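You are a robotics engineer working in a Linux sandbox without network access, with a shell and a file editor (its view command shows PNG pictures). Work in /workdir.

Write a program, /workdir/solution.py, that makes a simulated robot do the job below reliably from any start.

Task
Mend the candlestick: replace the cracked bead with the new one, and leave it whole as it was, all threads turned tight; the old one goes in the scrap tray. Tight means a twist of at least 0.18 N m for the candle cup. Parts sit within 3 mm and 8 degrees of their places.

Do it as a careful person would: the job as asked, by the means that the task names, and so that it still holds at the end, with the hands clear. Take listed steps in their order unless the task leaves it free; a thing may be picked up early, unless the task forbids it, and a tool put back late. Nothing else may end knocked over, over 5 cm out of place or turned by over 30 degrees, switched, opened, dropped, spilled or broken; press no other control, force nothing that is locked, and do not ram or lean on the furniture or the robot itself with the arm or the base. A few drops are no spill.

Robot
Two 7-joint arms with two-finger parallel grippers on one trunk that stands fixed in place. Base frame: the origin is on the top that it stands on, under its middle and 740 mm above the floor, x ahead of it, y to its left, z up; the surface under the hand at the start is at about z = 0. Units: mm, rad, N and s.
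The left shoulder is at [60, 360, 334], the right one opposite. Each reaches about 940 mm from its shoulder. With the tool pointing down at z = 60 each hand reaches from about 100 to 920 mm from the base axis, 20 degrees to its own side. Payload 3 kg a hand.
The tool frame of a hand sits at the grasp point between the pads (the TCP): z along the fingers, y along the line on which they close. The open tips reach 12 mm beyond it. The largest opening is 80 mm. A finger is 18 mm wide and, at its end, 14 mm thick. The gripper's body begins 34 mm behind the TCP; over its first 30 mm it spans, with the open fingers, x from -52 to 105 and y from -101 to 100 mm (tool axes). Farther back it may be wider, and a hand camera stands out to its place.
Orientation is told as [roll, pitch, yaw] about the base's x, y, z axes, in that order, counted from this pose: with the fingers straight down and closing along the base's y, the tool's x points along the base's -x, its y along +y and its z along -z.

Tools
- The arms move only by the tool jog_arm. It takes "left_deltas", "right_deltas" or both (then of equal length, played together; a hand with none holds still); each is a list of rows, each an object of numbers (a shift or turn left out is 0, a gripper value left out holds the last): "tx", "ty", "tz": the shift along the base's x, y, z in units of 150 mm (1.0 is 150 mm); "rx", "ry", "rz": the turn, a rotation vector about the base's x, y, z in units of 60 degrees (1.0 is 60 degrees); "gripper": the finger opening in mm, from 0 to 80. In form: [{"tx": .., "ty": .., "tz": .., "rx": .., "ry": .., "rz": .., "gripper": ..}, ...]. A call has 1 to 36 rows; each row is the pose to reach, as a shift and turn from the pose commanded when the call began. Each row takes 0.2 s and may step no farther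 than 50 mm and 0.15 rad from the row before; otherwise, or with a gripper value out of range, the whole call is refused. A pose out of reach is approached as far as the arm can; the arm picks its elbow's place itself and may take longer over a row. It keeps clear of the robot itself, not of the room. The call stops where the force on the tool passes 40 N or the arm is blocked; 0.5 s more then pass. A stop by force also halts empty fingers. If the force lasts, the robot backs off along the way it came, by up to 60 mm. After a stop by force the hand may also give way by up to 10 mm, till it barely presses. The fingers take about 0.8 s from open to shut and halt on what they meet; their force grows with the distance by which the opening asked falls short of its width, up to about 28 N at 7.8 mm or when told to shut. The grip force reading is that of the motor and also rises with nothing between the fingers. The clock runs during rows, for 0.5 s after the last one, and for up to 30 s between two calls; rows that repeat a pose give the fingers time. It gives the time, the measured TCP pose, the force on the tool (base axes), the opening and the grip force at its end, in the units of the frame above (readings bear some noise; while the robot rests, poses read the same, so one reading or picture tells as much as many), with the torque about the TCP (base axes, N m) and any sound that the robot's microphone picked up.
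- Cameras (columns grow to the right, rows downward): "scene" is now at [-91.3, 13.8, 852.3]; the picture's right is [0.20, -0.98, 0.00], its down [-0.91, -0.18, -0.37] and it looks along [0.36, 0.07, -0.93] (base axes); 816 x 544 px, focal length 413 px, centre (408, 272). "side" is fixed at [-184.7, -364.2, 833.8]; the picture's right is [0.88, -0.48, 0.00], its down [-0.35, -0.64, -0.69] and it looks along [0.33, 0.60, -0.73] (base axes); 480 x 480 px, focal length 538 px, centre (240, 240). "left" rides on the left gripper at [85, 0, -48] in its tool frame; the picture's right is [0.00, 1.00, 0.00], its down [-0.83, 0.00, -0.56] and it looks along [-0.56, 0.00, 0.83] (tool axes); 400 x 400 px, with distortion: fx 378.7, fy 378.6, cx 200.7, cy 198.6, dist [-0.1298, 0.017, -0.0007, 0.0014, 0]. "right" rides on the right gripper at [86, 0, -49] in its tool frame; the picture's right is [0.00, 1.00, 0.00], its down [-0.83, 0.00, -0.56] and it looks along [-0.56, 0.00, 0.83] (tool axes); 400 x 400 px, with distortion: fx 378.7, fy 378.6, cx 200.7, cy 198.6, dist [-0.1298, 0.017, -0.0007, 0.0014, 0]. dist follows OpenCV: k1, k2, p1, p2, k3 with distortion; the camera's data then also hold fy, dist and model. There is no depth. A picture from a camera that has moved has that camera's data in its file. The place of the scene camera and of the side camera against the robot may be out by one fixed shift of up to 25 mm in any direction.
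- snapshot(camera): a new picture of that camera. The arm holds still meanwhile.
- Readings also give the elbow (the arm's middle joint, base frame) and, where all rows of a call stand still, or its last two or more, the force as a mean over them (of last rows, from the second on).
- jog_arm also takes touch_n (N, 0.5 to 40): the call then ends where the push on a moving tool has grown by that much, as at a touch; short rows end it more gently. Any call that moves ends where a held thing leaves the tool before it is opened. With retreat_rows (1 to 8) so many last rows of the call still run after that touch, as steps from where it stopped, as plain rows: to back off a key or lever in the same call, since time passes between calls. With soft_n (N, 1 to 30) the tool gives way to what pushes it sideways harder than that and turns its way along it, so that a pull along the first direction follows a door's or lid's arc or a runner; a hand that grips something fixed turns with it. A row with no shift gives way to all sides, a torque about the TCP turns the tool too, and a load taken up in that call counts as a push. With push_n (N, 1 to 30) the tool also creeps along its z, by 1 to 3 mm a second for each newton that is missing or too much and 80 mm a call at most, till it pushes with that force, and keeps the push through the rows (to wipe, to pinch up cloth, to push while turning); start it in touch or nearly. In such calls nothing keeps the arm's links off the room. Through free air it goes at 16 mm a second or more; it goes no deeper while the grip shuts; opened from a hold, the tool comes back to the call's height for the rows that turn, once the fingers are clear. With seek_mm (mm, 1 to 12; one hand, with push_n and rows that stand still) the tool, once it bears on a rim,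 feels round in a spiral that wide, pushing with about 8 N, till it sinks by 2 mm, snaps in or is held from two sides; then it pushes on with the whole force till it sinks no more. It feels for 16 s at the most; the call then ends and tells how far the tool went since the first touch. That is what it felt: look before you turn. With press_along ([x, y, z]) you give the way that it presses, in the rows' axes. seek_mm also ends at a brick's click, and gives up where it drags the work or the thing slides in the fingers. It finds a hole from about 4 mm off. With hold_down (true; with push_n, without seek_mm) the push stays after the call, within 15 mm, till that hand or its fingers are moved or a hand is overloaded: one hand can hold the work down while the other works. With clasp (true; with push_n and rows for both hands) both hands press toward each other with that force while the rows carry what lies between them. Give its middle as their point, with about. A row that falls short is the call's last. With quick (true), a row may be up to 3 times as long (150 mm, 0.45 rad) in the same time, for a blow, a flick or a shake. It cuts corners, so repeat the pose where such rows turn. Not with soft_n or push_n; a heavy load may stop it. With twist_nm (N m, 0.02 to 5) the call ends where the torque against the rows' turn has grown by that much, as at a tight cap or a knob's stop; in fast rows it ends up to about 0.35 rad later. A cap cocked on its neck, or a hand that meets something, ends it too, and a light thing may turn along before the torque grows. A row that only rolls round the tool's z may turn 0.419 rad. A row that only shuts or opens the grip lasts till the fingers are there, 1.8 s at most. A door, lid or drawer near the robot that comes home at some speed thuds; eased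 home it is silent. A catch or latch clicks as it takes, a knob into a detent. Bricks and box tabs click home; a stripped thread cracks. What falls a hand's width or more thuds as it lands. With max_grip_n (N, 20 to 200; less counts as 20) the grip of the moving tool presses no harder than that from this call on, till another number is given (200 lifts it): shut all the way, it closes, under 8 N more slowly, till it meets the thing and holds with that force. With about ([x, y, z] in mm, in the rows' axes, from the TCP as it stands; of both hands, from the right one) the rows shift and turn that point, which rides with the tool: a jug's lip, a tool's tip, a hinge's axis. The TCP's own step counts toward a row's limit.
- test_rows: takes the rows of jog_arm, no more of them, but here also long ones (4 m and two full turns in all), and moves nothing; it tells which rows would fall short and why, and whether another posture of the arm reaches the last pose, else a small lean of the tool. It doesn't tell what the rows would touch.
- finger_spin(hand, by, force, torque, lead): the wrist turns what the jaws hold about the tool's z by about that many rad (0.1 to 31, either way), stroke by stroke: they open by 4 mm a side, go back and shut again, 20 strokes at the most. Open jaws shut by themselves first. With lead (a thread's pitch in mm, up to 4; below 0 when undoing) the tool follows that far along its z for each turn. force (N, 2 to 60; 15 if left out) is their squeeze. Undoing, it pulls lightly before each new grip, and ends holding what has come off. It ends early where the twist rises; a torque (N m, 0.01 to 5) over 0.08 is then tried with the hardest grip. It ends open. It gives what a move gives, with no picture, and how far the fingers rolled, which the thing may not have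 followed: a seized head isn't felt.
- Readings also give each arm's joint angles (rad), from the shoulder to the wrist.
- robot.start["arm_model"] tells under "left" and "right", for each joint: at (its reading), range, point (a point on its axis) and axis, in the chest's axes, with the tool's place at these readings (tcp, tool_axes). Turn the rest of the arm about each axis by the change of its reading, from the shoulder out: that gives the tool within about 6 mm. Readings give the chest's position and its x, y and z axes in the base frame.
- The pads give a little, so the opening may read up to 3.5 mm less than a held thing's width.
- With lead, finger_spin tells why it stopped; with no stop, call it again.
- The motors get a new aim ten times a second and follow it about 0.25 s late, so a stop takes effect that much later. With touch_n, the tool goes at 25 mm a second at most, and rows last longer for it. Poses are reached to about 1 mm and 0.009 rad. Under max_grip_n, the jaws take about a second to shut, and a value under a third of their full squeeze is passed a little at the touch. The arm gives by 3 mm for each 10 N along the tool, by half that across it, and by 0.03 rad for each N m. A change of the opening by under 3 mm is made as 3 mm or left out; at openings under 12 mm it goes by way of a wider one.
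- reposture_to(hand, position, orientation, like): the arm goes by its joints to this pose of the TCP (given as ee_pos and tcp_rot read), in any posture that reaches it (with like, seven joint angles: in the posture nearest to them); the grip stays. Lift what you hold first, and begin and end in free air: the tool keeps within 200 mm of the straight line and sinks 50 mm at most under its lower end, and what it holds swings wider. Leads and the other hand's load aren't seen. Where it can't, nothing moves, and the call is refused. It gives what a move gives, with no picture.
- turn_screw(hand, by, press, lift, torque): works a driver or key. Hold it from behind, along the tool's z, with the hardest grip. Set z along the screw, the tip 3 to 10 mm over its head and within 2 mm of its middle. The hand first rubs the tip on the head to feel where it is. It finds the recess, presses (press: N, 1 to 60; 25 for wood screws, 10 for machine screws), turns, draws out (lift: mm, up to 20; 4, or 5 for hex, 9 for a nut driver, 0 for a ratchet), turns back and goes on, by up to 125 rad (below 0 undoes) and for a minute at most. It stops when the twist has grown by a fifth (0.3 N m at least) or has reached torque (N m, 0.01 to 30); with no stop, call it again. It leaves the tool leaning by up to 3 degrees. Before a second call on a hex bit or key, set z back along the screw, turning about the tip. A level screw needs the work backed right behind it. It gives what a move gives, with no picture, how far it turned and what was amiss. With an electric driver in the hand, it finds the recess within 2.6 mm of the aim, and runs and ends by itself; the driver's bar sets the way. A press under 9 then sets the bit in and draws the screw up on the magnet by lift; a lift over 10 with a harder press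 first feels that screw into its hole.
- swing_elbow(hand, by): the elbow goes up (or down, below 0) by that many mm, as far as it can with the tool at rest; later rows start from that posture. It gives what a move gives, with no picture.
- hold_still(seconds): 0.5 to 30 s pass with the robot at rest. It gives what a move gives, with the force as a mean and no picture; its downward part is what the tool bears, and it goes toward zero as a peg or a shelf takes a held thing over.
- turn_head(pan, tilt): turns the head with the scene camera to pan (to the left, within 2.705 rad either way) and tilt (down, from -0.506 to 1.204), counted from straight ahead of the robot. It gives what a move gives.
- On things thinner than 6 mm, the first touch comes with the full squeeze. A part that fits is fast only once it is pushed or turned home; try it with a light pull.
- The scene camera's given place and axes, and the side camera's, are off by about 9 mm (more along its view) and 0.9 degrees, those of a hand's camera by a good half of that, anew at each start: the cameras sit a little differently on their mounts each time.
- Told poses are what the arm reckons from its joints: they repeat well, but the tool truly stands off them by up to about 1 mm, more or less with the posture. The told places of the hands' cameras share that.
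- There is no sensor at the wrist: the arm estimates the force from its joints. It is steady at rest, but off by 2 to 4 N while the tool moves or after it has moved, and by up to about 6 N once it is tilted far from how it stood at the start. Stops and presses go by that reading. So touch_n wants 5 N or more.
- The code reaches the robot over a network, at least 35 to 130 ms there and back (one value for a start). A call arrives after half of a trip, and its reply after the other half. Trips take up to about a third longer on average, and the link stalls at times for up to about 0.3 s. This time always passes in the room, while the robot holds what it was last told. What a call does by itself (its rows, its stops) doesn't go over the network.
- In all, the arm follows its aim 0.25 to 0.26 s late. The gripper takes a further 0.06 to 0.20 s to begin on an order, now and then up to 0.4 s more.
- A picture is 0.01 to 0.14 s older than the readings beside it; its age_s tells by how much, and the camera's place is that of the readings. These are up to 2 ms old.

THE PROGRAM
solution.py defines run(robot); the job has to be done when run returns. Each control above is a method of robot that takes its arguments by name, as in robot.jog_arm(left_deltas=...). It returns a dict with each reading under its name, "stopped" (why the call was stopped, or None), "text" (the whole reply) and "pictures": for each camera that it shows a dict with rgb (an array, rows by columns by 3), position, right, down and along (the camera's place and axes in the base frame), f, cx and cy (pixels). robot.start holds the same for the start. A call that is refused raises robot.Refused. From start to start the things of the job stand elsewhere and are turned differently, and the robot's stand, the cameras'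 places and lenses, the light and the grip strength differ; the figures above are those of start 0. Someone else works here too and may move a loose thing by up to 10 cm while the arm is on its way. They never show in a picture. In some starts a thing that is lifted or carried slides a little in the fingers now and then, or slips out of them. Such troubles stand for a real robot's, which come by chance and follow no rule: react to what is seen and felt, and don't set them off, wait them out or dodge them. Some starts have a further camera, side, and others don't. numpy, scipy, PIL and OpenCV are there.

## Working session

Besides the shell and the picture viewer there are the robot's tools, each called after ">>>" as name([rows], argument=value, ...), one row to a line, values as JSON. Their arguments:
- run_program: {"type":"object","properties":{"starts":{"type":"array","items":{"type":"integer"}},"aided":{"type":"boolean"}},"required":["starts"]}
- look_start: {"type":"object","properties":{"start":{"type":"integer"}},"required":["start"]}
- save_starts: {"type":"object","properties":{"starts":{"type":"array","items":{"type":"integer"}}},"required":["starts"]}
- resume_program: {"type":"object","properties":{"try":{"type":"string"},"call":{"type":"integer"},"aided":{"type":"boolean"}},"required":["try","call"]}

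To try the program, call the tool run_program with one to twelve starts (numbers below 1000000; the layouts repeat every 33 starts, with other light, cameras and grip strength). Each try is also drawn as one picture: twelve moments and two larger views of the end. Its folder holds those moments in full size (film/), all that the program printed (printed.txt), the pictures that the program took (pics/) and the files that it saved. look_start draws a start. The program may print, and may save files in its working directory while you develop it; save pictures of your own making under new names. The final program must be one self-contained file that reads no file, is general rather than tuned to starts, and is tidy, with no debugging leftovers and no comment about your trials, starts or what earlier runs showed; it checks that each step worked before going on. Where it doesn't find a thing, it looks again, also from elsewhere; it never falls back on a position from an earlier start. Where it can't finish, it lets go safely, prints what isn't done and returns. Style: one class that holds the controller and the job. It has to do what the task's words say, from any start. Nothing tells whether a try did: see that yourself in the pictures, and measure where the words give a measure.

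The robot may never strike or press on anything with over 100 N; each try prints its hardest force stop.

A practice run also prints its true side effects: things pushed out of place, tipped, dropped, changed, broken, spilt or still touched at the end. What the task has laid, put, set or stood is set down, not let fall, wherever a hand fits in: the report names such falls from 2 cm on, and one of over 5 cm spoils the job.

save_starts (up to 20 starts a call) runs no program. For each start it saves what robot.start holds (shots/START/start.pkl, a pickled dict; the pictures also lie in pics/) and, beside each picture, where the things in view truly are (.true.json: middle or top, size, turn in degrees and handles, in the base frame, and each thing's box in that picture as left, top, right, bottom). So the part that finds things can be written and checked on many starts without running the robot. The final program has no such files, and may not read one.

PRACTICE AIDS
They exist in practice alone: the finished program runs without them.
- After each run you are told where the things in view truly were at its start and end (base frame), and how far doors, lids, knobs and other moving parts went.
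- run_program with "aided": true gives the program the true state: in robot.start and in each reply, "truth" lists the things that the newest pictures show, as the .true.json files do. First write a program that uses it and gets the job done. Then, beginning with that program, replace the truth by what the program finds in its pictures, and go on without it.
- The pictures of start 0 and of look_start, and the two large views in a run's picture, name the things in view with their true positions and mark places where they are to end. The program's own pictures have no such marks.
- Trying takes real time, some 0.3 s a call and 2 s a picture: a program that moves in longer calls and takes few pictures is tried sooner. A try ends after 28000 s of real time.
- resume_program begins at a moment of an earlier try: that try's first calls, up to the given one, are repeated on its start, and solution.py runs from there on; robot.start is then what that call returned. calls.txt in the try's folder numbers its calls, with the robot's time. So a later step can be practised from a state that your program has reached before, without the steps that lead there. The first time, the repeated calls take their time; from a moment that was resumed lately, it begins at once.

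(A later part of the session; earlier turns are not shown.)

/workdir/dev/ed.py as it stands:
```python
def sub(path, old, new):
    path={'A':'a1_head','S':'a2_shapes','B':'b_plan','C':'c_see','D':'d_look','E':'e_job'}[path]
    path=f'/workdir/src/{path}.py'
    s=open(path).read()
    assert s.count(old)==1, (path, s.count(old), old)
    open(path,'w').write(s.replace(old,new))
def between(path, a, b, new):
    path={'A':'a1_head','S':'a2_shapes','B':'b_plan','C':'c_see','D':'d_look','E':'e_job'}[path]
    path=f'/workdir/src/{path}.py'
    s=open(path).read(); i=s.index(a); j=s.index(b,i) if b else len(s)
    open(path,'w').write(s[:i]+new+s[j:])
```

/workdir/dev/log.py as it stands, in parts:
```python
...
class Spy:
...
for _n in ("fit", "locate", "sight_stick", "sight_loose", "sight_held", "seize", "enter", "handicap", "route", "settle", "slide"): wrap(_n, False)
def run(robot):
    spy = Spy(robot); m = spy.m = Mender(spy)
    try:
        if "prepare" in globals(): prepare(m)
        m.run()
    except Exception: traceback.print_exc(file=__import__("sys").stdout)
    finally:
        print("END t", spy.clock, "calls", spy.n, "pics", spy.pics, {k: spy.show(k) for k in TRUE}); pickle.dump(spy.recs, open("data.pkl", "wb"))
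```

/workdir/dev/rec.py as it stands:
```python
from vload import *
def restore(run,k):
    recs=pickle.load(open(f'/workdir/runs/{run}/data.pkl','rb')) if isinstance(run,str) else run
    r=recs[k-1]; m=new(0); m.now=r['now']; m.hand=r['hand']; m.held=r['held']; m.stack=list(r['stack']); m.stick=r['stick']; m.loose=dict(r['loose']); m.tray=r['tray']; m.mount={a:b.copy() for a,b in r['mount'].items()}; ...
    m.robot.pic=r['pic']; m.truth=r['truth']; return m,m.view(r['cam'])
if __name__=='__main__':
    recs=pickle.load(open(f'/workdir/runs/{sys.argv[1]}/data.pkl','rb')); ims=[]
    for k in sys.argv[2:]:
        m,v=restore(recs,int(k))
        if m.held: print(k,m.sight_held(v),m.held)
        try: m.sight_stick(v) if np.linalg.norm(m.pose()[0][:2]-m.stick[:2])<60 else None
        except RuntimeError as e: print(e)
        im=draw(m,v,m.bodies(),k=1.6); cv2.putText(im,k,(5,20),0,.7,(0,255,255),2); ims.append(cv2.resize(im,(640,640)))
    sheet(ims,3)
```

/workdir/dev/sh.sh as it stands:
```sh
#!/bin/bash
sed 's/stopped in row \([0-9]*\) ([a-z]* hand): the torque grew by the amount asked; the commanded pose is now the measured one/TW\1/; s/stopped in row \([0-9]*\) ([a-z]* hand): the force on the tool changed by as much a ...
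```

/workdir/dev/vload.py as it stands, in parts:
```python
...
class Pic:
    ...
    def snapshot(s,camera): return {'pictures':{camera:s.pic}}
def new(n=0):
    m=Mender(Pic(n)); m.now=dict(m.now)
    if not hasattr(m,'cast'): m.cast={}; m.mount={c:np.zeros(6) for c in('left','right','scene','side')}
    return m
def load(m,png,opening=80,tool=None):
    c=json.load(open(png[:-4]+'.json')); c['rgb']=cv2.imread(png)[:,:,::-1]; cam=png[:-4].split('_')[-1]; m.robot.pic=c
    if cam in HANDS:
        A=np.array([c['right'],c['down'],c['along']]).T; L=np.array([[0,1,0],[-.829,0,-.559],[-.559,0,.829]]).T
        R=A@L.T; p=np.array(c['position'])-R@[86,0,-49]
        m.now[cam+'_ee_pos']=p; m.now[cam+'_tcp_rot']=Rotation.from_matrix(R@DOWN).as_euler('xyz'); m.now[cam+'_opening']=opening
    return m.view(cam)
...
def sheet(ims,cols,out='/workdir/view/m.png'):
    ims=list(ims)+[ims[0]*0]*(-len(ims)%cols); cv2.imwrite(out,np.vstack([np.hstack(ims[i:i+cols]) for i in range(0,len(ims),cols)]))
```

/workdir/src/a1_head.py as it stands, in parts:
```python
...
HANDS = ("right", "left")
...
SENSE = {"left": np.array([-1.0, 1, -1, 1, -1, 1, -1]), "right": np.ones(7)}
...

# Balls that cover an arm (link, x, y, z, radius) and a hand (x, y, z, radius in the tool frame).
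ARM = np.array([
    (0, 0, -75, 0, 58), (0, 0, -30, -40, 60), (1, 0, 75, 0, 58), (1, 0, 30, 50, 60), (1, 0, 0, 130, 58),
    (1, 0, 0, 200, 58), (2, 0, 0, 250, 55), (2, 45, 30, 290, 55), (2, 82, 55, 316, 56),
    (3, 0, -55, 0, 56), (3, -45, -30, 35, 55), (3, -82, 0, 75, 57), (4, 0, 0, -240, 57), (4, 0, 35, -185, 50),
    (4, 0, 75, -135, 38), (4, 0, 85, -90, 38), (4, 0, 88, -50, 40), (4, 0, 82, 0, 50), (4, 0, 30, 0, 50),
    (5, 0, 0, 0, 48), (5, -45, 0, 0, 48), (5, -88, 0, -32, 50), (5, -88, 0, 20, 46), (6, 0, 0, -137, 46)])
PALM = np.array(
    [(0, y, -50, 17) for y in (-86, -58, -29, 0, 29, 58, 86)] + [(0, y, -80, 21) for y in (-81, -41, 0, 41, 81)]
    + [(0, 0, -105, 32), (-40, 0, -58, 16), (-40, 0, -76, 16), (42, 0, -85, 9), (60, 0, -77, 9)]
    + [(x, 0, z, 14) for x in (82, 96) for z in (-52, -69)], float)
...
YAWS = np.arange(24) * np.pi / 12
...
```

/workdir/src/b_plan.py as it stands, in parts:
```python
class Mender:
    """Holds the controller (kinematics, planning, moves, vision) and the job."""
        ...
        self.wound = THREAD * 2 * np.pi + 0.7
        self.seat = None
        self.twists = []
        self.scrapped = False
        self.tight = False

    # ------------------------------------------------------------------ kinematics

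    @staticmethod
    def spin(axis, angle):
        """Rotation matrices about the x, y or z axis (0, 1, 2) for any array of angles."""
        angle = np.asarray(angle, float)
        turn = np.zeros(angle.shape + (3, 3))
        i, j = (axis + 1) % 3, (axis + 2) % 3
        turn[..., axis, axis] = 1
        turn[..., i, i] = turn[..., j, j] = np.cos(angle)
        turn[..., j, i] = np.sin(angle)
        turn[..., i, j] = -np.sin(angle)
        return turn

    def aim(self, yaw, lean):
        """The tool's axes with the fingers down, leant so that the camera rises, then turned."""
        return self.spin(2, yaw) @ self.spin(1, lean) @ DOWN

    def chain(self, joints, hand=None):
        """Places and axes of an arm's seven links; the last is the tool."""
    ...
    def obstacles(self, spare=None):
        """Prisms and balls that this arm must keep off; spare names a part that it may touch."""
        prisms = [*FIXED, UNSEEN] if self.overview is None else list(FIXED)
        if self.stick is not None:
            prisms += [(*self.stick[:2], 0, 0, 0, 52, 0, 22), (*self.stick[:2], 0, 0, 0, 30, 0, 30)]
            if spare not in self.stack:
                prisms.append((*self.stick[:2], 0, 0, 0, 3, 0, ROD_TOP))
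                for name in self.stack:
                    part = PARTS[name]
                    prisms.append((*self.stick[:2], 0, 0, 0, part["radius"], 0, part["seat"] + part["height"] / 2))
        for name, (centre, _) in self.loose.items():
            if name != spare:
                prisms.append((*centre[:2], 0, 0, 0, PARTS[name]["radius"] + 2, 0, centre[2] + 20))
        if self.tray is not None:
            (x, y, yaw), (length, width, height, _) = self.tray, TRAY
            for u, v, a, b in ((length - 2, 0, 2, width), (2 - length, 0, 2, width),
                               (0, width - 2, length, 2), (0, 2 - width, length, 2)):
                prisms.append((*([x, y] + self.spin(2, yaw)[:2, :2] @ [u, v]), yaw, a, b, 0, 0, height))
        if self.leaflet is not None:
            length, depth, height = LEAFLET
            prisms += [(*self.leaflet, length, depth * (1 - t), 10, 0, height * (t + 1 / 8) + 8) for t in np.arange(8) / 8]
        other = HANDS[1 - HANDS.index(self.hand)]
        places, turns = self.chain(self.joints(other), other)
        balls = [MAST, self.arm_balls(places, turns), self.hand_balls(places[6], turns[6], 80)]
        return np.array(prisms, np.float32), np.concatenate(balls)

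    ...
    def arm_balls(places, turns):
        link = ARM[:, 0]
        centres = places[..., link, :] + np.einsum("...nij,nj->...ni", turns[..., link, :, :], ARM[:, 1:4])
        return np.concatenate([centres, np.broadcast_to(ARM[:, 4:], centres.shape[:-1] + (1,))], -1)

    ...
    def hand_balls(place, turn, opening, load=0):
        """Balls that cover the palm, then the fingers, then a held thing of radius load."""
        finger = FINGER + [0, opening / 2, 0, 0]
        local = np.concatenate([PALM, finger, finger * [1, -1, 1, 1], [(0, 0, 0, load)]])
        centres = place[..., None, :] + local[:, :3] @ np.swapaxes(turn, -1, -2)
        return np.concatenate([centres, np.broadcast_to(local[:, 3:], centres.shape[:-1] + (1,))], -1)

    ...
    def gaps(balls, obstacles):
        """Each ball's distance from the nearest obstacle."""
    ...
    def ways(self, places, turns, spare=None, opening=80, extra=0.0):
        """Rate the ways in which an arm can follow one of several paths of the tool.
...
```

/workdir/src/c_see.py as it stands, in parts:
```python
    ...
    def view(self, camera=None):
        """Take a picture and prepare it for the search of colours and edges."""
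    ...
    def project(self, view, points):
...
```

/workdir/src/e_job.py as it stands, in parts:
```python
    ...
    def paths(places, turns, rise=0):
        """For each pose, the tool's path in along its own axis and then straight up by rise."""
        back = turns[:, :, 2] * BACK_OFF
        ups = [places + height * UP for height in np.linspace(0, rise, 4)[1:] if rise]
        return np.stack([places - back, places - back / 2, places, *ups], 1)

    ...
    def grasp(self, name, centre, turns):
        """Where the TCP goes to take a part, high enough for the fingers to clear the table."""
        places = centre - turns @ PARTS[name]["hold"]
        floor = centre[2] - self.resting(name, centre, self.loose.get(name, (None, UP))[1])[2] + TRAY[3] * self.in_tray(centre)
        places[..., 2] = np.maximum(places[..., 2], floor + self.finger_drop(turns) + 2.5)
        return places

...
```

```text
truly, at the start (base frame, mm): candlestick foot middle [237.0, -67.0, 81.0], turned -139.0 degrees; large bead middle [237.0, -67.0, 51.0], turned -139.0 degrees; bead middle [45.0, -158.0, 18.0], turned -17.0 degrees; flat bead middle [237.0, -67.0, 117.0], turned -139.0 degrees; small bead middle [237.0, -67.0, 140.0], turned -139.0 degrees; candle cup middle [237.0, -67.0, 173.0], turned -139.0 degrees; cracked bead middle [237.0, -67.0, 90.0], turned -139.0 degrees; scrap tray top [211.0, -224.0, 4.0], turned -9.0 degrees; candlestick leaflet middle [505.0, -84.0, 133.0], turned -89.0 degrees
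truly, at the end (base frame, mm): candlestick foot middle [237.0, -78.0, 81.0], turned -168.0 degrees; large bead middle [237.0, -78.0, 51.0], turned -168.0 degrees; bead middle [237.0, -78.0, 90.0], turned -76.0 degrees; flat bead middle [237.0, -78.0, 117.0], turned 132.0 degrees; small bead middle [237.0, -78.0, 140.0], turned -152.0 degrees; candle cup middle [237.0, -78.0, 173.0], turned -24.0 degrees; cracked bead middle [212.0, -225.0, 22.0], turned 134.0 degrees; scrap tray top [211.0, -224.0, 4.0], turned -9.0 degrees
tick [235.98, -73.39, 0.0] top [236.44, -73.6, 174.58] true [237, -73, 81] y-147 t0 [237, -73, 173] y22 t0
      [400] jog_arm {'touch_n': 10} p[236.6, -74.1, 180.9] yaw 2.36 F[0.9, 0.8, 1.0] M[-0.24, 0.09, 0.1] op 49.6  None 
   seized (cup, [0.19, 0.0, 6.22], [-0.0, -0.0, -1.0]) op 29.4 grip 41.5 true [237, -73, 173] y22 t0 foot [237, -73, 81] y-147 t0
      [404] jog_arm {'push_n': 14.0} p[237.3, -76.1, 180.5] yaw 1.92 F[1.5, 0.1, 13.4] M[-0.02, 0.16, 0.35] op 29.4 [0.974, 0.021, 0.211, 2.489, -0.01, 0.63, -3.168] None  foot [238, -76, 81] y-157 t0 cup [238, -76, 173] y-3 t0
   wound 19.75 twists (0.26, 0.45) M [-0.1, -0.1, -0.06] rel 154.0
[407] t=599 cpu=47 tighten () left
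   entered row 9 q [0.94, -0.11, 0.24, 2.45, 0.03, 0.79, -2.76] p [236.1, -73.8, 238.8] t=601
      [409] picture 48 left
      fit [0.48, -2.89, 0.0, 1.56, 0.26, -0.1, -0.05, 0.09, -0.2, -0.41, -0.53, 0.28, 0.47, -0.25] support [1.0, 1.0, 1.0, 1.0, 1.0, 0.97]
   stick [236.47, -76.28, 0.0] top [236.94, -76.53, 174.56] true [238, -76, 81] y-157 t0 [238, -76, 173] y-3 t0
      [412] jog_arm {'touch_n': 10} p[237.0, -77.0, 181.2] yaw 2.35 F[1.5, -0.1, -0.4] M[0.01, 0.12, 0.11] op 50.3  None 
   settle True [[0.06, -0.47, -0.56, 0.23], [-0.14, 0.23, 0.74, 0.4], [-0.14, 0.53, -0.26, 0.64], [-0.34, -0.67, 0.04, 0.4]]
   seized (cup, [-0.12, -0.0, 5.84], [0.0, 0.0, -1.0]) op 29.4 grip 40.7 true [237, -76, 173] y-3 t0 foot [237, -76, 81] y-157 t0
      [418] jog_arm {'push_n': 14.0} p[237.2, -78.4, 180.0] yaw 1.92 F[-1.0, 0.8, 13.8] M[-0.3, 0.31, 0.31] op 29.6 [0.915, 0.024, 0.271, 2.491, -0.012, 0.616, -3.168] None  foot [237, -78, 81] y-168 t0 cup [237, -78, 173] y-24 t0
      [422] picture 49 left
      fit [-0.37, -1.97, 0.0, 1.67, 0.17, -0.2, -0.07, 0.09, -0.19, -0.3, -0.47, 0.42, 0.36, -0.47] support [1.0, 1.0, 1.0, 1.0, 1.0, 0.98]
   stick [236.1, -78.25, 0.0] top [236.46, -78.72, 174.67] true [237, -78, 81] y-168 t0 [237, -78, 173] y-24 t0
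   wound 20.20 twists (0.45, 0.33) M [-0.01, 0.09, 0] rel 144.0
[422] t=618 cpu=48 stand_by () left
      route 2
   entered row 0 q [-0.16, -0.59, -0.17, 2.5, -0.1, 1.22, -0.26] p [409.6, 490.2, 380.3] t=624
The candlestick is mended.
END t 623.9 calls 424 pics 49 {'new': '[237, -78, 90] y-76 t0', 'cracked': '[212, -225, 22] y134 t0', 'flat': '[237, -78, 117] y132 t0', 'small': '[237, -78, 140] y-152 t0', 'cup': '[237, -78, 173] y-24 t0', 'large': '[237, -78, 51] y-168 t0', 'stick': '[237, -78, 81] y-168 t0', 'tray': '[211, -224, 4] y-9 tNone'}

start 15: the program ran to its end; ended at 532 s after 473 calls; force stops 0; side effects: none; picture: runs/020_start15/film.png
truly, at the start (base frame, mm): candlestick foot middle [240.0, -79.0, 81.0], turned 134.0 degrees; large bead middle [240.0, -79.0, 51.0], turned 134.0 degrees; bead middle [109.0, 39.0, 18.0], turned -77.0 degrees; flat bead middle [240.0, -79.0, 117.0], turned 134.0 degrees; small bead middle [240.0, -79.0, 140.0], turned 134.0 degrees; candle cup middle [240.0, -79.0, 173.0], turned 134.0 degrees; cracked bead middle [240.0, -79.0, 90.0], turned 134.0 degrees; scrap tray top [85.0, 163.0, 4.0], turned 119.0 degrees
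truly, at the end (base frame, mm): candlestick foot middle [241.0, -83.0, 81.0], turned 138.0 degrees; large bead middle [241.0, -83.0, 51.0], turned 139.0 degrees; bead middle [240.0, -83.0, 90.0], turned -74.0 degrees; flat bead middle [240.0, -83.0, 118.0], turned 133.0 degrees; small bead middle [240.0, -83.0, 140.0], turned 149.0 degrees; candle cup middle [212.0, 50.0, 20.0], turned 36.0 degrees; cracked bead middle [84.0, 161.0, 22.0], turned -162.0 degrees; scrap tray top [85.0, 163.0, 4.0], turned 119.0 degrees
und no way there; nothing moved
      [445] reposture_to REFUSED it found no way there; nothing moved
      [446] reposture_to REFUSED it found no way there; nothing moved
      [447] reposture_to REFUSED it found no way there; nothing moved
      [448] reposture_to REFUSED it found no way there; nothing moved
Trouble: the right arm has no clear way there.
[448] t=500 cpu=59 park () right
      [449] reposture_to REFUSED it found no way there; nothing moved
      [450] reposture_to REFUSED it found no way there; nothing moved
      [451] reposture_to REFUSED it found no way there; nothing moved
      [452] reposture_to REFUSED it found no way there; nothing moved
      [453] reposture_to REFUSED it found no way there; nothing moved
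      [454] reposture_to REFUSED it found no way there; nothing moved
Trouble: the right arm has no clear way there.
[454] t=500 cpu=59 park () right
      [455] reposture_to REFUSED it found no way there; nothing moved
      [456] reposture_to REFUSED it found no way there; nothing moved
      [457] reposture_to REFUSED it found no way there; nothing moved
      [458] reposture_to REFUSED it found no way there; nothing moved
      [459] reposture_to REFUSED it found no way there; nothing moved
      [460] reposture_to REFUSED it found no way there; nothing moved
Trouble: the right arm has no clear way there.
[460] t=500 cpu=60 park () right
      [461] reposture_to REFUSED it found no way there; nothing moved
      [462] reposture_to REFUSED it found no way there; nothing moved
      [463] reposture_to REFUSED it found no way there; nothing moved
      [464] reposture_to REFUSED it found no way there; nothing moved
      [465] reposture_to REFUSED it found no way there; nothing moved
      [466] reposture_to REFUSED it found no way there; nothing moved
Trouble: the right arm has no clear way there.
      [467] jog_arm {'touch_n': 8} p[201.3, 50.2, 100.7] yaw 0.42 F[-1.4, -2.8, -0.2] M[0.11, 0.01, -0.01] op 29.6  None 
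[469] t=524 cpu=61 stand_by () right
      route 2
   entered row 0 q [0.01, -0.61, -0.31, 2.5, -0.19, 1.23, -0.19] p [409.3, -490.4, 380.3] t=532
Not done: the candle cup isn't on the rod; the cup isn't tight.
END t 532.3 calls 473 pics 46 {'new': '[240, -83, 90] y-74 t0', 'cracked': '[84, 161, 22] y-162 t0', 'flat': '[240, -83, 118] y133 t0', 'small': '[240, -83, 140] y149 t0', 'cup': '[212, 50, 20] y36 t0', 'large': '[241, -83, 51] y139 t0', 'stick': '[241, -83, 81] y138 t0', 'tray': '[85, 163, 4] y119 tNone'}

start 22: the program ran to its end; ended at 768 s after 585 calls; force stops 0; side effects: none; picture: runs/020_start22/film.png
truly, at the start (base frame, mm): candlestick foot middle [204.0, 142.0, 81.0], turned -123.0 degrees; large bead middle [204.0, 142.0, 51.0], turned -123.0 degrees; bead middle [231.0, -48.0, 18.0], turned 5.0 degrees; flat bead middle [204.0, 142.0, 117.0], turned -123.0 degrees; small bead middle [204.0, 142.0, 140.0], turned -123.0 degrees; candle cup middle [204.0, 142.0, 173.0], turned -123.0 degrees; cracked bead middle [204.0, 142.0, 90.0], turned -123.0 degrees; scrap tray top [225.0, -161.0, 4.0], turned -111.0 degrees; candlestick leaflet middle [482.0, 95.0, 133.0], turned -80.0 degrees
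truly, at the end (base frame, mm): candlestick foot middle [199.0, 145.0, 81.0], turned -116.0 degrees; large bead middle [199.0, 145.0, 51.0], turned -116.0 degrees; bead middle [199.0, 145.0, 90.0], turned 20.0 degrees; flat bead middle [199.0, 145.0, 118.0], turned 171.0 degrees; small bead middle [199.0, 145.0, 140.0], turned -65.0 degrees; candle cup middle [303.0, 61.0, 20.0], turned 64.0 degrees; cracked bead middle [225.0, -160.0, 22.0], turned -86.0 degrees; scrap tray top [225.0, -161.0, 4.0], turned -111.0 degrees
 cup didn't find the rod.
[564] t=740 cpu=90 thread () right
   entered row 11 q [0.99, 0.14, 0.38, 2.3, -0.08, 0.72, -1.46] p [163.7, 153.8, 194.9] t=741
      [566] picture 79 right
   held True (cup, [4.5, -0.14, 2.34], [0.0, 0.0, -1.0]) world [168.09, 152.78, 192.55] tilt 0.2 true [166, 153, 189] y-161 t0
      fit [0.2, -0.04, 0.0, -0.0, 0.15, -0.13, 0.05, -0.12, 0.18, 0.13, -0.47, 0.29] support [1.0, 1.0, 1.0, 1.0, 0.95, 1.0]
   stick [198.99, 144.63, 0.0] top [198.51, 144.92, 140.0] true [199, 145, 81] y-116 t0 [199, 145, 140] y-65 t0
   settle True [[0.06, 0.73, 0.06, 0.32], [0.26, -0.47, 0.36, 0.2], [0.16, 0.43, 0.16, 0.19], [0.16, 0.53, 0.16, 0.32]]
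      [572] jog_arm {'touch_n': 6} p[193.9, 145.5, 187.5] yaw 2.88 F[1.2, 1.0, 0.9] M[-0.3, 0.04, 0.26] op 29.8 [1.042, 0.145, 0.271, 2.302, -0.063, 0.709, -1.525] stopped in row 3 (right hand): the force on the tool changed by as much as was asked; the commanded pose now l 
Trouble: the candle cup didn't find the rod.
[573] t=748 cpu=91 park () right
      route 2
   entered row 13 q [0.98, 0.3, 0.06, 2.44, -0.04, 0.4, 0.56] p [303.2, 62.1, 82.6] t=754
      [576] picture 80 right
   held True (cup, [5.38, 0.64, 2.51], [0.0, 0.0, -1.0]) world [298.23, 59.95, 80.08] tilt 0.1 true [301, 61, 76] y64 t0
      [577] jog_arm {'touch_n': 14} p[305.0, 61.8, 33.4] yaw 0.52 F[-0.4, -0.1, 0.9] M[0.09, -0.11, 0.13] op 29.8  None 
      [578] jog_arm {'touch_n': 10} p[305.4, 62.6, 26.0] yaw 0.53 F[0.2, 0.4, 0.6] M[0.08, 0.04, 0.16] op 29.8  None 
      [579] jog_arm {'touch_n': 6} p[305.4, 62.4, 26.0] yaw 0.53 F[0.3, -0.2, 1.1] M[0.04, 0.06, 0.12] op 29.8 [0.993, 0.466, 0.04, 2.396, -0.07, 0.279, 0.569] stopped in row 3 (right hand): the force on the tool changed by as much as was asked; the commanded pose now l 
      [582] picture 81 right
      locate cup ([308.73, 67.92, 20.0], 0.00, 0.78) true [303, 61, 20] y64 t0
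   loose cup ([303.32, 61.71, 20.0], [-0.0, 0.0, 1.0]) true [303, 61, 20] y64 t0
[582] t=762 cpu=93 stand_by () right
      route 2
   entered row 2 q [-0.13, -0.59, -0.19, 2.5, -0.11, 1.22, 0.55] p [410.5, -489.6, 380.1] t=768
Not done: the candle cup isn't on the rod; the cup isn't tight.
END t 767.9 calls 585 pics 81 {'new': '[199, 145, 90] y20 t0', 'cracked': '[225, -160, 22] y-86 t0', 'flat': '[199, 145, 118] y171 t0', 'small': '[199, 145, 140] y-65 t0', 'cup': '[303, 61, 20] y64 t0', 'large': '[199, 145, 51] y-116 t0', 'stick': '[199, 145, 81] y-116 t0', 'tray': '[225, -161, 4] y-111 tNone'}
```

```bash
cd /workdir && for r in runs/020_*; do cp $r/printed.txt $r/log.txt; done; python3 - <<'E'
s=open('/workdir/dev/log.py').read()
s=s.replace('''def run(robot):
    spy = Spy(robot); m = spy.m = Mender(spy)
''','''def run(robot):
    import contextlib, collections
    with open("log.txt", "w") as f, contextlib.redirect_stdout(f): run_logged(robot)
    lines = open("log.txt").read().split("\\n")
    for k, n in collections.Counter(l for l in lines if l.startswith(("Trouble", "Not done", "The candle", "Traceback"))).items(): print(n, k[:90])
def run_logged(robot):
    spy = Spy(robot); m = spy.m = Mender(spy)
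''')
open('/workdir/dev/log.py','w').write(s)
E
sed -i 's/printed.txt/log.txt/' dev/sh.sh; for r in runs/020_*; do echo $r $(grep -h "^Trouble" $r/log.txt | sort | uniq -c | cut -c5-70 | tr '\n' ';'); done; bash dev/sh.sh 020_start6 210 | grep -B9 -A2 "passed its limit" | grep -v "^fit\|^settle" | head -50
```

```text
runs/020_start1
runs/020_start10 1 Trouble: the fingers missed the new bead.;
runs/020_start11 1 Trouble: the candle cup didn't find the rod.; 1 Trouble: the small bead didn't find the rod.;
runs/020_start15 2 Trouble: the left arm has no clear way there.; 20 Trouble: the right arm has no clear way there.;
runs/020_start2 7 Trouble: the fingers missed the cracked bead.; 1 Trouble: the left arm has no clear way there.; 1 Trouble: the right arm has no clear way there.;
runs/020_start22 20 Trouble: the candle cup didn't find the rod.;
runs/020_start3
runs/020_start4 2 Trouble: the candle cup didn't find the rod.;
runs/020_start6 1 Trouble: the arm was stopped on its way: stopped (right hand):; 1 Trouble: the arm was stopped on its way: stopped (right hand):; 1 Trouble: the arm was stopped on its way: stopped (right hand):;
runs/020_start7 10 Trouble: the left arm has no clear way there.; 10 Trouble: the right arm has no clear way there.;
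runs/020_start8 10 Trouble: the left arm has no clear way there.; 10 Trouble: the right arm has no clear way there.;
runs/020_start9 1 Trouble: something is in the way of the small bead.; 9 Trouble: the left arm has no clear way there.; 1 Trouble: the new bead isn't where it was.; 9 Trouble: the right arm has no clear way there.;
held True (cracked,[2.96,-0.02,0.17],[0.64,0.0,-0.76]) world [159.64,-52.36,69.87] tilt 0.1 true [159,-53,68] y-164 t0
[185] {'touch_n': 14} p[143.2,-79.1,28.8] yaw 1.05 F[0.1,-2.3,-0.2] M[0.25,-0.01,0.08] op 38.6  None 
[186] {'touch_n': 10} p[140.8,-85.1,23.1] yaw 1.04 F[0.0,-0.6,-1.3] M[0.05,0.05,0.23] op 38.6  None 
[187] {'touch_n': 6} p[140.0,-84.5,21.7] yaw 1.04 F[0.2,-0.6,-0.8] M[0.03,0.03,0.06] op 38.6 [0.906,0.398,0.288,2.564,-0.01,0.89,0.176] TOUCH3
[190] picture 25 right
locate cracked ([138.09,-90.35,18.0],0.00,0.89) true [139,-87,22] y-164 t0
loose cracked ([138.82,-87.04,23.97],[-0.19,0.34,0.92]) true [139,-87,22] y-164 t0
[190] t=299 cpu=31 pick (new) right
[192] reposture_to {'hand': 'right'} p[57.2,112.1,84.3] yaw 0.80 F[-1.5,-1.3,0.0] M[0.04,-0.13,-0.07] op 53.6 [1.061,0.543,0.408,2.056,0.152,1.162,0.553] stopped (right hand): the force on the tool passed its l
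Trouble: the arm was stopped on its way: stopped (right hand): the force on the tool passed its limit at 54 N (the readings are from after the stop); the commanded pose is now the measured one.
[192] t=306 cpu=31 pick (new) right
[193] reposture_to {'hand': 'right'} p[51.6,125.7,76.8] yaw 0.74 F[0.0,-2.0,0.3] M[0.18,-0.17,-0.17] op 53.6 [1.079,0.55,0.403,2.065,0.169,1.075,0.606] stopped (right hand): the force on the tool passed its lim
Trouble: the arm was stopped on its way: stopped (right hand): the force on the tool passed its limit at 59 N (the readings are from after the stop); the commanded pose is now the measured one.
[193] t=308 cpu=31 pick (new) right
[194] reposture_to {'hand': 'right'} p[51.7,126.8,72.2] yaw 0.73 F[0.3,-1.6,-0.6] M[0.12,-0.07,-0.01] op 53.6 [1.08,0.559,0.4,2.063,0.168,1.063,0.614] stopped (right hand): the force on the tool passed its limi
Trouble: the arm was stopped on its way: stopped (right hand): the force on the tool passed its limit at 40 N (the readings are from after the stop); the commanded pose is now the measured one.
[194] t=309 cpu=31 pick (new) right
entered row 25 q [1.06,0.6,0.41,2.04,0.19,1.1,0.57] p [49.7,125.2,65.9] t=310
[196] picture 26 right
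locate new ([17.26,91.32,18.0],0.00,0.96) true [18,92,18] y170 t0
loose new ([17.95,92.31,18.0],[-0.0,0.0,1.0]) true [18,92,18] y170 t0
[198] {} p[48.3,124.6,65.7] yaw 0.75 F[-0.2,-2.8,0.3] M[0.25,-0.07,-0.19] op 59.5 [1.061,0.592,0.412,2.046,0.19,1.084,0.574] stopped in row 1 (right hand): the force on the tool passed its limit at 40 N (the re
[199] {'touch_n': 10} p[21.6,96.6,17.4] yaw 0.79 F[1.3,-1.2,-1.1] M[0.13,0.16,0.0] op 59.5  None 
```

```bash
cd /workdir/dev && cat > t15.py <<'E'
from rec import *
m,v=restore('020_start6',26); m.overview={}
print(m.now['left_joint angles'])
for q in ([1.061,0.543,0.408,2.056,0.152,1.162,0.553],[1.08,0.559,0.4,2.063,0.168,1.063,0.614],[1.061,0.592,0.412,2.046,0.19,1.084,0.574]):
    P,R=m.chain(q); arm=m.arm_balls(P,R); hand=m.hand_balls(P[6],R[6],54); ob=m.obstacles()
    g=m.gaps(arm,ob); print('arm',[(i,int(g[i]),arm[i,:3].round().tolist()) for i in np.argsort(g) if i>3][:3])
    g=m.gaps(hand,ob); print('hand',[(i,int(g[i]),hand[i,:3].round().tolist()) for i in np.argsort(g)[:3]])
E
python3 t15.py; grep -n "^19[0-4] " ../runs/020_start6/calls.txt; grep -c REFUSED ../runs/020_start6/log.txt
```

```text
[0.529, -0.798, -0.717, 2.477, -0.503, 1.351, 0.503]
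arm [(np.int64(17), 29, [55.0, 162.0, 318.0]), (np.int64(23), 34, [110.0, 179.0, 192.0]), (np.int64(21), 40, [149.0, 228.0, 272.0])]
hand [(np.int64(7), 30, [148.0, 97.0, 151.0]), (np.int64(21), 37, [30.0, 133.0, 80.0]), (np.int64(8), 38, [118.0, 124.0, 149.0])]
arm [(np.int64(17), 31, [48.0, 161.0, 309.0]), (np.int64(23), 38, [105.0, 184.0, 184.0]), (np.int64(21), 38, [145.0, 227.0, 268.0])]
hand [(np.int64(7), 32, [139.0, 102.0, 141.0]), (np.int64(21), 36, [28.0, 150.0, 68.0]), (np.int64(24), 38, [74.0, 100.0, 71.0])]
arm [(np.int64(17), 29, [55.0, 166.0, 301.0]), (np.int64(23), 34, [108.0, 184.0, 174.0]), (np.int64(21), 44, [151.0, 229.0, 254.0])]
hand [(np.int64(24), 30, [71.0, 99.0, 64.0]), (np.int64(21), 31, [24.0, 148.0, 62.0]), (np.int64(7), 32, [139.0, 101.0, 130.0])]
190:190 299.3 s snapshot
191:191 305.0 s reposture_to
192:192 306.5 s reposture_to
193:193 307.6 s reposture_to
194:194 308.9 s reposture_to
0
```

```bash
cd /workdir && cat > solution.py <<'E'
def run(robot):
    robot.turn_head(pan=0.5, tilt=1.2)
    robot.snapshot(camera="scene")
    try: robot.snapshot(camera="side")
    except Exception as e: print(e)
    robot.snapshot(camera="left")
    print(robot.hold_still(seconds=0.5)["text"][:900])
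E
```

```text
(no output)
```

>>> resume_program(try="020_start6", call=195)

```text
start 6: the program ran to its end; ended at 313 s after 5 calls; force stops 3, the hardest at 59 N; side effects: cs foot is still touched; picture: runs/021_start6/film.png
truly, at the start (base frame, mm): candlestick foot middle [177.0, 141.0, 81.0], turned -165.0 degrees; large bead middle [177.0, 141.0, 51.0], turned -165.0 degrees; bead middle [18.0, 92.0, 18.0], turned 170.0 degrees; flat bead middle [177.0, 141.0, 117.0], turned -165.0 degrees; small bead middle [177.0, 141.0, 140.0], turned -165.0 degrees; candle cup middle [177.0, 141.0, 173.0], turned -165.0 degrees; cracked bead middle [177.0, 141.0, 90.0], turned -165.0 degrees; scrap tray top [139.0, -86.0, 4.0], turned -5.0 degrees; candlestick leaflet middle [404.0, 216.0, 133.0], turned -99.0 degrees
truly, at the end (base frame, mm): candlestick foot middle [179.0, 143.0, 82.0], turned -164.0 degrees; bead middle [18.0, 92.0, 18.0], turned 170.0 degrees; flat bead middle [359.0, -90.0, 10.0], turned 91.0 degrees; small bead middle [269.0, -89.0, 13.0], turned 122.0 degrees; candle cup middle [179.0, 29.0, 20.0], turned 22.0 degrees; cracked bead middle [139.0, -87.0, 22.0], turned -164.0 degrees; scrap tray top [139.0, -86.0, 4.0], turned -5.0 degrees; scrap tray middle [139.0, -86.0, 12.0], turned -5.0 degrees; candlestick leaflet middle [404.0, 216.0, 133.0], turned -99.0 degrees
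clock: 312.6
left_ee_pos: [410.0, 490.2, 380.0]
left_tcp_rot: [-0.002, -0.002, 0.402]
left_contact_force: [0.2, -1.5, 0.0]
left_mean force: [0.19, -1.47, -0.06]
left_moment: [0.19, 0.28, -0.05]
left_opening: 80.0
left_grip_force: 0.0
left_joint angles: [0.529, -0.798, -0.717, 2.477, -0.503, 1.351, 0.501]
left_elbow: [-70.0, 499.1, 599.0]
right_ee_pos: [50.0, 124.8, 65.9]
right_tcp_rot: [-0.023, 0.667, 0.761]
right_contact_force: [-4.2, -3.7, 7.7]
right_mean force: [-3.92, -3.75, 7.67]
right_moment: [0.3, -1.45, -0.33]
right_opening: 53.6
right_grip_force: 0.1
right_joint angles: [1.058, 0.597, 0.412, 2.037, 0.188, 1.098, 0.567]
right_elbow: [149.1, -134.2, 552.9]
chest position: [0.1, 0.0, 334.0]
chest axes: [[1.0, 0.0, 0.0001], [0.0, 1.0, 0.0], [-0.0001, 0.0, 1.0]]
head pan, tilt: [0.499, 1.201]
stops so far: 3, the hardest at 59 N
```

```bash
cd /workdir && ls runs/021_start6/pics; python3 -c "
import cv2,glob,numpy as np
f=cv2.imread('runs/021_start6/film.png'); print(f.shape); cv2.imwrite('view/m.png',f[600:])"
```

```text
233_scene.json
233_scene.png
234_side.json
234_side.png
235_left.json
235_left.png
(1000, 1280, 3)
```

View /workdir/view/m.png

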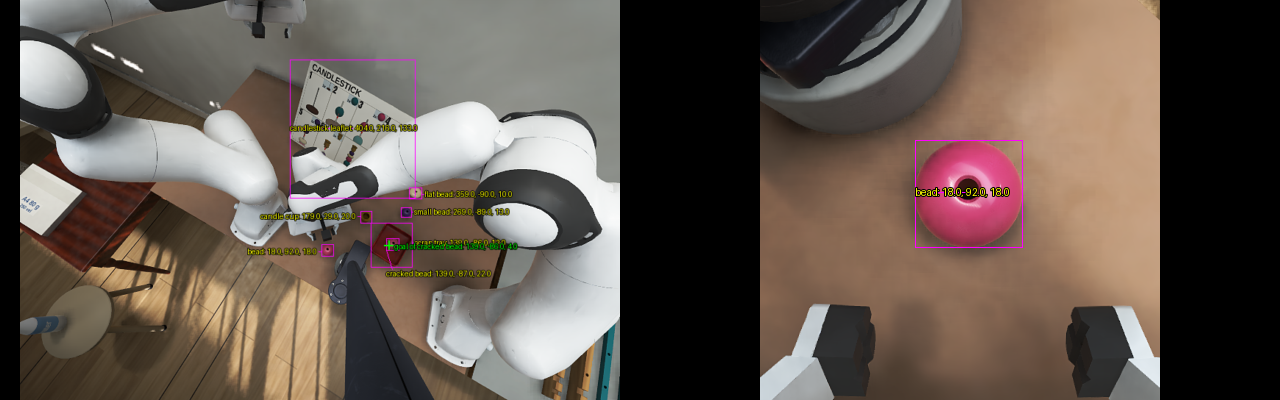

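```bash
cd /workdir && cat > solution.py <<'E'
import numpy as np, pickle
def run(robot):
    out=[]
    robot.turn_head(pan=0.0, tilt=0.9)
    for hand,s in (("right",-1),("left",1)):
        other = "left" if s<0 else "right"
        robot.reposture_to(hand=other, position=[410,-490*s,380], orientation=[0,0,0])
        for rot in ([0,0.9,0],[0,-0.5,0]):
            r=robot.reposture_to(hand=hand, position=[330,60*s,400], orientation=rot)
            out.append((hand,r[hand+"_joint angles"],robot.snapshot(camera="scene")["pictures"]["scene"]))
        robot.reposture_to(hand=hand, position=[410,490*s,380], orientation=[0,0,0])
    pickle.dump(out,open("data.pkl","wb"))
E
```

```text
(no output)
```

>>> run_program(starts=[15], aided=true)

```text
start 15: the program ran to its end; ended at 16 s after 13 calls; force stops 0; side effects: none; picture: runs/022_start15/film.png
truly, at the start (base frame, mm): candlestick foot middle [240.0, -79.0, 81.0], turned 134.0 degrees; large bead middle [240.0, -79.0, 51.0], turned 134.0 degrees; bead middle [109.0, 39.0, 18.0], turned -77.0 degrees; flat bead middle [240.0, -79.0, 117.0], turned 134.0 degrees; small bead middle [240.0, -79.0, 140.0], turned 134.0 degrees; candle cup middle [240.0, -79.0, 173.0], turned 134.0 degrees; cracked bead middle [240.0, -79.0, 90.0], turned 134.0 degrees; scrap tray top [85.0, 163.0, 4.0], turned 119.0 degrees
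truly, at the end (base frame, mm): candlestick foot middle [240.0, -79.0, 81.0], turned 134.0 degrees; large bead middle [240.0, -79.0, 51.0], turned 134.0 degrees; bead middle [109.0, 39.0, 18.0], turned -77.0 degrees; flat bead middle [240.0, -79.0, 117.0], turned 134.0 degrees; small bead middle [240.0, -79.0, 140.0], turned 134.0 degrees; candle cup middle [240.0, -79.0, 173.0], turned 134.0 degrees; cracked bead middle [240.0, -79.0, 90.0], turned 134.0 degrees; scrap tray top [85.0, 163.0, 4.0], turned 119.0 degrees
```

```bash
cd /workdir/dev && cat > t16.py <<'E'
from vload import *
out=pickle.load(open('/workdir/runs/022_start15/data.pkl','rb')); ims=[]
for hand,q,pic in out:
    m=new(15); m.hand=hand; m.robot.pic=pic; v=m.view('scene'); P,R=m.chain(q)
    balls=np.concatenate([m.arm_balls(P,R)[17:],m.hand_balls(P[6],R[6],80)]); k=3
    im=cv2.resize(pic['rgb'][:,:,::-1].astype(np.uint8),None,fx=k,fy=k,interpolation=cv2.INTER_CUBIC); mask=np.zeros(im.shape[:2],np.uint8)
    for b in balls:
        u=m.project(v,b[:3])*k; d=(b[:3]-v['position'])@v['along']; cv2.circle(mask,tuple(u.round().astype(int)),int(b[3]*v['f']/d*k),255,-1)
    cv2.drawContours(im,cv2.findContours(mask,cv2.RETR_LIST,cv2.CHAIN_APPROX_NONE)[0],-1,(0,255,0),1)
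    for s,c in ((-1,(0,0,255)),(1,(255,0,0))):
        u=m.project(v,P[6]+R[6]@[0,76*s,-135])*k; cv2.circle(im,tuple(u.round().astype(int)),5,c,-1)
    c=(m.project(v,P[6]+R[6]@[0,0,-130])*k).round().astype(int); im=cv2.copyMakeBorder(im,320,320,320,320,0); ims.append(cv2.resize(im[c[1]:c[1]+640,c[0]:c[0]+640],(500,500)))
sheet(ims,2)
E
python3 t16.py
```

```text
(no output)
```

View /workdir/view/m.png

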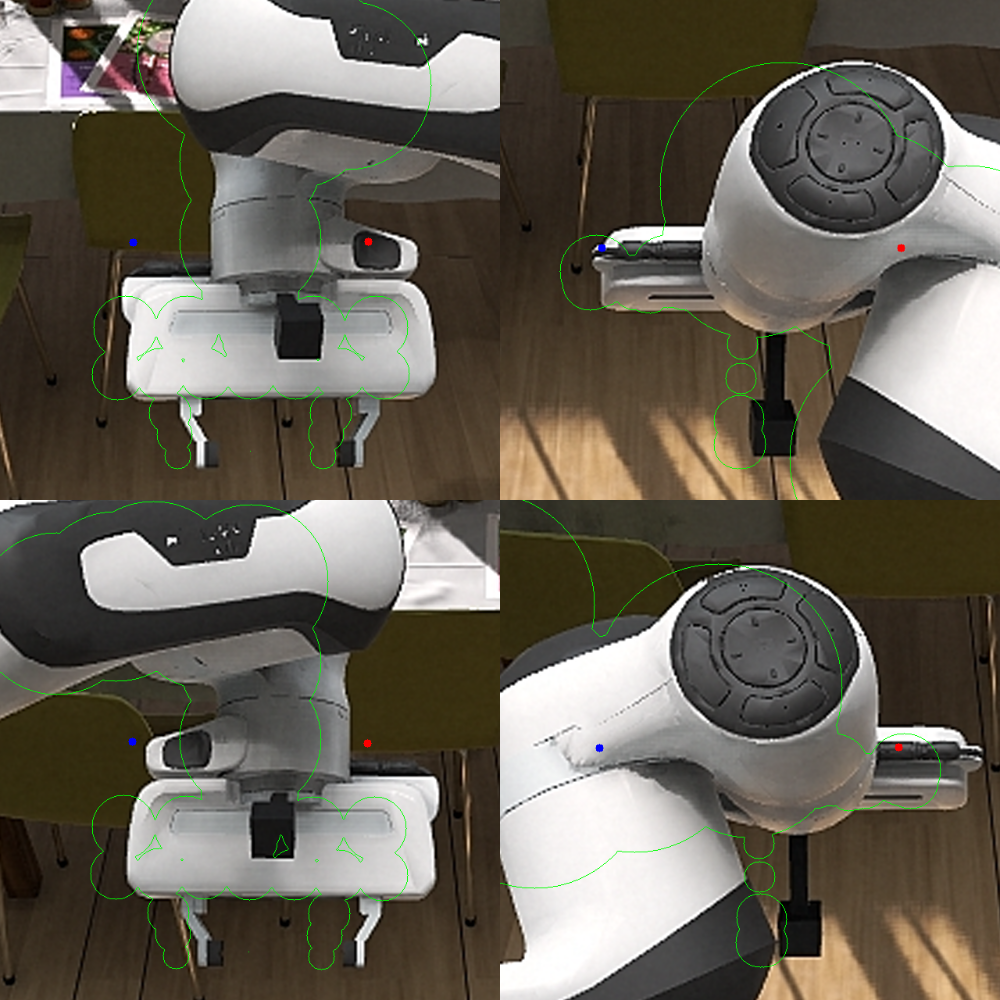

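```bash
cd /workdir/dev && python3 - <<'E'
from ed import *
sub('A','(6, 0, 0, -137, 46)])','(6, 0, 0, -137, 46),\n    (6, 0, -50, -128, 26), (6, 0, -74, -126, 25), (6, 0, 60, -96, 10), (6, 0, 88, -96, 10)])')
sub('A','# Balls that cover an arm (link, x, y, z, radius) and a hand (x, y, z, radius in the tool frame).','# Balls that cover the right arm (link, x, y, z, radius), of which the left is the mirror image,\n# and a hand (x, y, z, radius in the tool frame).')
sub('B','''    @staticmethod
    def arm_balls(places, turns):
        link = ARM[:, 0]
        centres = places[..., link, :] + np.einsum("...nij,nj->...ni", turns[..., link, :, :], ARM[:, 1:4])
''','''    def arm_balls(self, places, turns, hand=None):
        link, offsets = ARM[:, 0], ARM[:, 1:4] * [1, SENSE[hand or self.hand][0], 1]
        centres = places[..., link, :] + np.einsum("...nij,nj->...ni", turns[..., link, :, :], offsets)
''')
sub('B','self.arm_balls(places, turns), self.hand_balls(places[6]','self.arm_balls(places, turns, other), self.hand_balls(places[6]')
E
cd ..; bash dev/sh.sh 020_start15 200 | grep -v "^fit\|^settle" | grep -n -B14 -A8 -m1 "Trouble: the right" | cut -c1-190;  bash dev/sh.sh 020_start15 200 | grep  -B9 "Trouble: the left" | cut -c1-150
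```

```text
263-[332] t=474 cpu=45 pick (cup) right
264-entered row 72 q [0.61,0.23,0.88,2.7,2.6,-0.34,-0.87] p [120.6,-120.6,85.9] t=481
265-[336] picture 46 right
266-locate cup ([129.95,-122.46,20.0],0.00,0.79) true [120,-120,20] y-9 t0
267-loose cup ([120.88,-120.63,20.0],[-0.0,0.0,1.0]) true [120,-120,20] y-9 t0
268-[338] {'touch_n': 10} p[121.5,-120.1,25.9] yaw -0.30 F[-0.1,-2.5,0.6] M[0.03,0.09,-0.19] op 48.3  None 
269-seized (cup,[0.09,0.0,6.3],[0.0,0.0,-1.0]) op 29.6 grip 29.6 true [120,-121,21] y-9 t0 foot [241,-83,81] y138 t0
270-[344] t=492 cpu=47 thread () right
271-[345] reposture_to REFUSED it found no way there; nothing moved
272-[347] reposture_to REFUSED it found no way there; nothing moved
273-[348] reposture_to REFUSED it found no way there; nothing moved
274-[349] reposture_to REFUSED it found no way there; nothing moved
275-[350] reposture_to REFUSED it found no way there; nothing moved
276-[351] reposture_to REFUSED it found no way there; nothing moved
277:Trouble: the right arm has no clear way there.
278-[351] t=494 cpu=48 park () right
279-[352] reposture_to REFUSED it found no way there; nothing moved
280-[353] reposture_to REFUSED it found no way there; nothing moved
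281-[354] reposture_to REFUSED it found no way there; nothing moved
282-[355] reposture_to REFUSED it found no way there; nothing moved
283-[356] reposture_to REFUSED it found no way there; nothing moved
284-[357] reposture_to REFUSED it found no way there; nothing moved
285-Trouble: the right arm has no clear way there.
settle True [[-0.07,0.41,-0.06,0.43],[0.13,0.41,0.04,0.44],[-0.17,-0.49,-0.36,0.27],[0.03,0.01,0.04,0.4]]
seized (cracked,[2.07,0.0,1.35],[0.64,0.0,-0.76]) op 38.4 grip 30.1 true [241,-83,90] y138 t0 foot [241,-83,81] y138 t0
[177] t=268 cpu=18 scrap () left
[179] reposture_to REFUSED it found no way there; nothing moved
[181] reposture_to REFUSED it found no way there; nothing moved
[184] reposture_to REFUSED it found no way there; nothing moved
[189] reposture_to REFUSED it found no way there; nothing moved
[191] reposture_to REFUSED it found no way there; nothing moved
[196] reposture_to REFUSED it found no way there; nothing moved
Trouble: the left arm has no clear way there.
[196] t=300 cpu=22 park () left
[197] reposture_to REFUSED it found no way there; nothing moved
[198] reposture_to REFUSED it found no way there; nothing moved
[199] reposture_to REFUSED it found no way there; nothing moved
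[200] reposture_to REFUSED it found no way there; nothing moved
[201] reposture_to REFUSED it found no way there; nothing moved
[202] reposture_to REFUSED it found no way there; nothing moved
Trouble: the left arm has no clear way there.
```

```bash
cd /workdir/dev && cat > t17.py <<'E'
from rec import *
for run,k in (('020_start7',-1),('020_start8',-1),('020_start9',-1)):
    recs=pickle.load(open(f'/workdir/runs/{run}/data.pkl','rb')); m,v=restore(recs,len(recs)); m.overview={}
    t=m.truth['candlestick leaflet']; m.leaflet=(*t['centre'][:2],math.radians(t['yaw']))
    m.now=dict(m.now); m.now['left_joint angles']=[0.97,-1.19,-0.92,2.42,-0.83,1.66,0.41]; m.now['right_joint angles']=[-0.65,-0.6,0.25,2.5,0.15,1.23,-0.09]
    print(run,m.loose['new'][0].round(),m.stick.round())
    for clear in (False,True):
      if clear: m.loose={'new':m.loose['new']}
      for lean in (-0.6,-0.5,-0.4,-0.2,0,0.35,0.7,0.85,1.0,1.15,1.3):
        turns=m.aim(YAWS,lean); paths=m.paths(m.grasp('new',m.loose['new'][0],turns),turns)
        out=f'{lean:5.2f}'
        balls=m.hand_balls(paths,np.broadcast_to(turns[:,None],paths.shape+(3,)),60)[...,:-1,:]; palm=balls[...,:len(PALM),:]
        room=np.minimum(m.gaps(balls,m.obstacles('new')).min((1,2)),(palm[...,2]-palm[...,3]).min((1,2)))
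        out+=f' best room {room.max():.0f} ok yaws {np.flatnonzero(room>2).tolist()}'
        for m.hand in HANDS:
            w=m.ways(paths,turns[:,None],'new',60); out+=f' | {m.hand} {len(w)} '+(f'{w[0][0]:.1f} yaw {w[0][1]} {w[0][2].round(1)}' if w else '')
        if room.max()>-4: print(out)
      print()
E
python3 t17.py
```

```text
020_start7 [89. -4. 18.] [219. 125.   0.]
-0.60 best room -3 ok yaws [] | right 0  | left 0 
 0.35 best room -2 ok yaws [] | right 0  | left 0 
 0.85 best room -2 ok yaws [] | right 0  | left 0 
 1.00 best room -2 ok yaws [] | right 0  | left 0 

-0.60 best room -3 ok yaws [] | right 0  | left 0 
 0.35 best room -2 ok yaws [] | right 0  | left 0 
 0.85 best room -2 ok yaws [] | right 0  | left 0 
 1.00 best room -2 ok yaws [] | right 0  | left 0 

020_start8 [83. 28. 18.] [165. 244.   0.]
 0.35 best room -3 ok yaws [] | right 0  | left 0 
 0.70 best room 1 ok yaws [] | right 0  | left 0 
 0.85 best room -1 ok yaws [] | right 0  | left 0 
 1.00 best room -2 ok yaws [] | right 0  | left 0 

 0.35 best room -3 ok yaws [] | right 0  | left 0 
 0.70 best room 1 ok yaws [] | right 0  | left 0 
 0.85 best room -1 ok yaws [] | right 0  | left 0 
 1.00 best room -2 ok yaws [] | right 0  | left 0 

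020_start9 [ 82. -63.  18.] [ 96. 134.   0.]
-0.40 best room -3 ok yaws [] | right 0  | left 0 
-0.20 best room -4 ok yaws [] | right 0  | left 0 
 0.35 best room 1 ok yaws [] | right 0  | left 0 
 0.70 best room -2 ok yaws [] | right 0  | left 0 
 0.85 best room -2 ok yaws [] | right 0  | left 0 
 1.00 best room -2 ok yaws [] | right 0  | left 0 

-0.60 best room -3 ok yaws [] | right 0  | left 0 
-0.50 best room 3 ok yaws [5] | right 0  | left 7 7.4 yaw 5 [ 0.5  0.9  1.1  2.1 -0.9  1.4 -2.8]
-0.40 best room 3 ok yaws [6] | right 3 12.1 yaw 6 [-0.4  0.5  1.4  3.  -2.4  0.3  1.7] | left 8 6.7 yaw 6 [ 0.5  0.7  1.   2.2 -0.7  1.1 -2.7]
-0.20 best room -4 ok yaws [] | right 0  | left 0 
 0.35 best room 3 ok yaws [17] | right 7 7.7 yaw 17 [ 0.8  0.   0.6  2.8 -2.7  0.1 -0.4] | left 4 7.1 yaw 17 [ 0.3  1.   1.3  2.2 -1.1  1.3  0.5]
 0.70 best room -1 ok yaws [] | right 0  | left 0 
 0.85 best room -2 ok yaws [] | right 0  | left 0 
 1.00 best room -2 ok yaws [] | right 0  | left 0 
```

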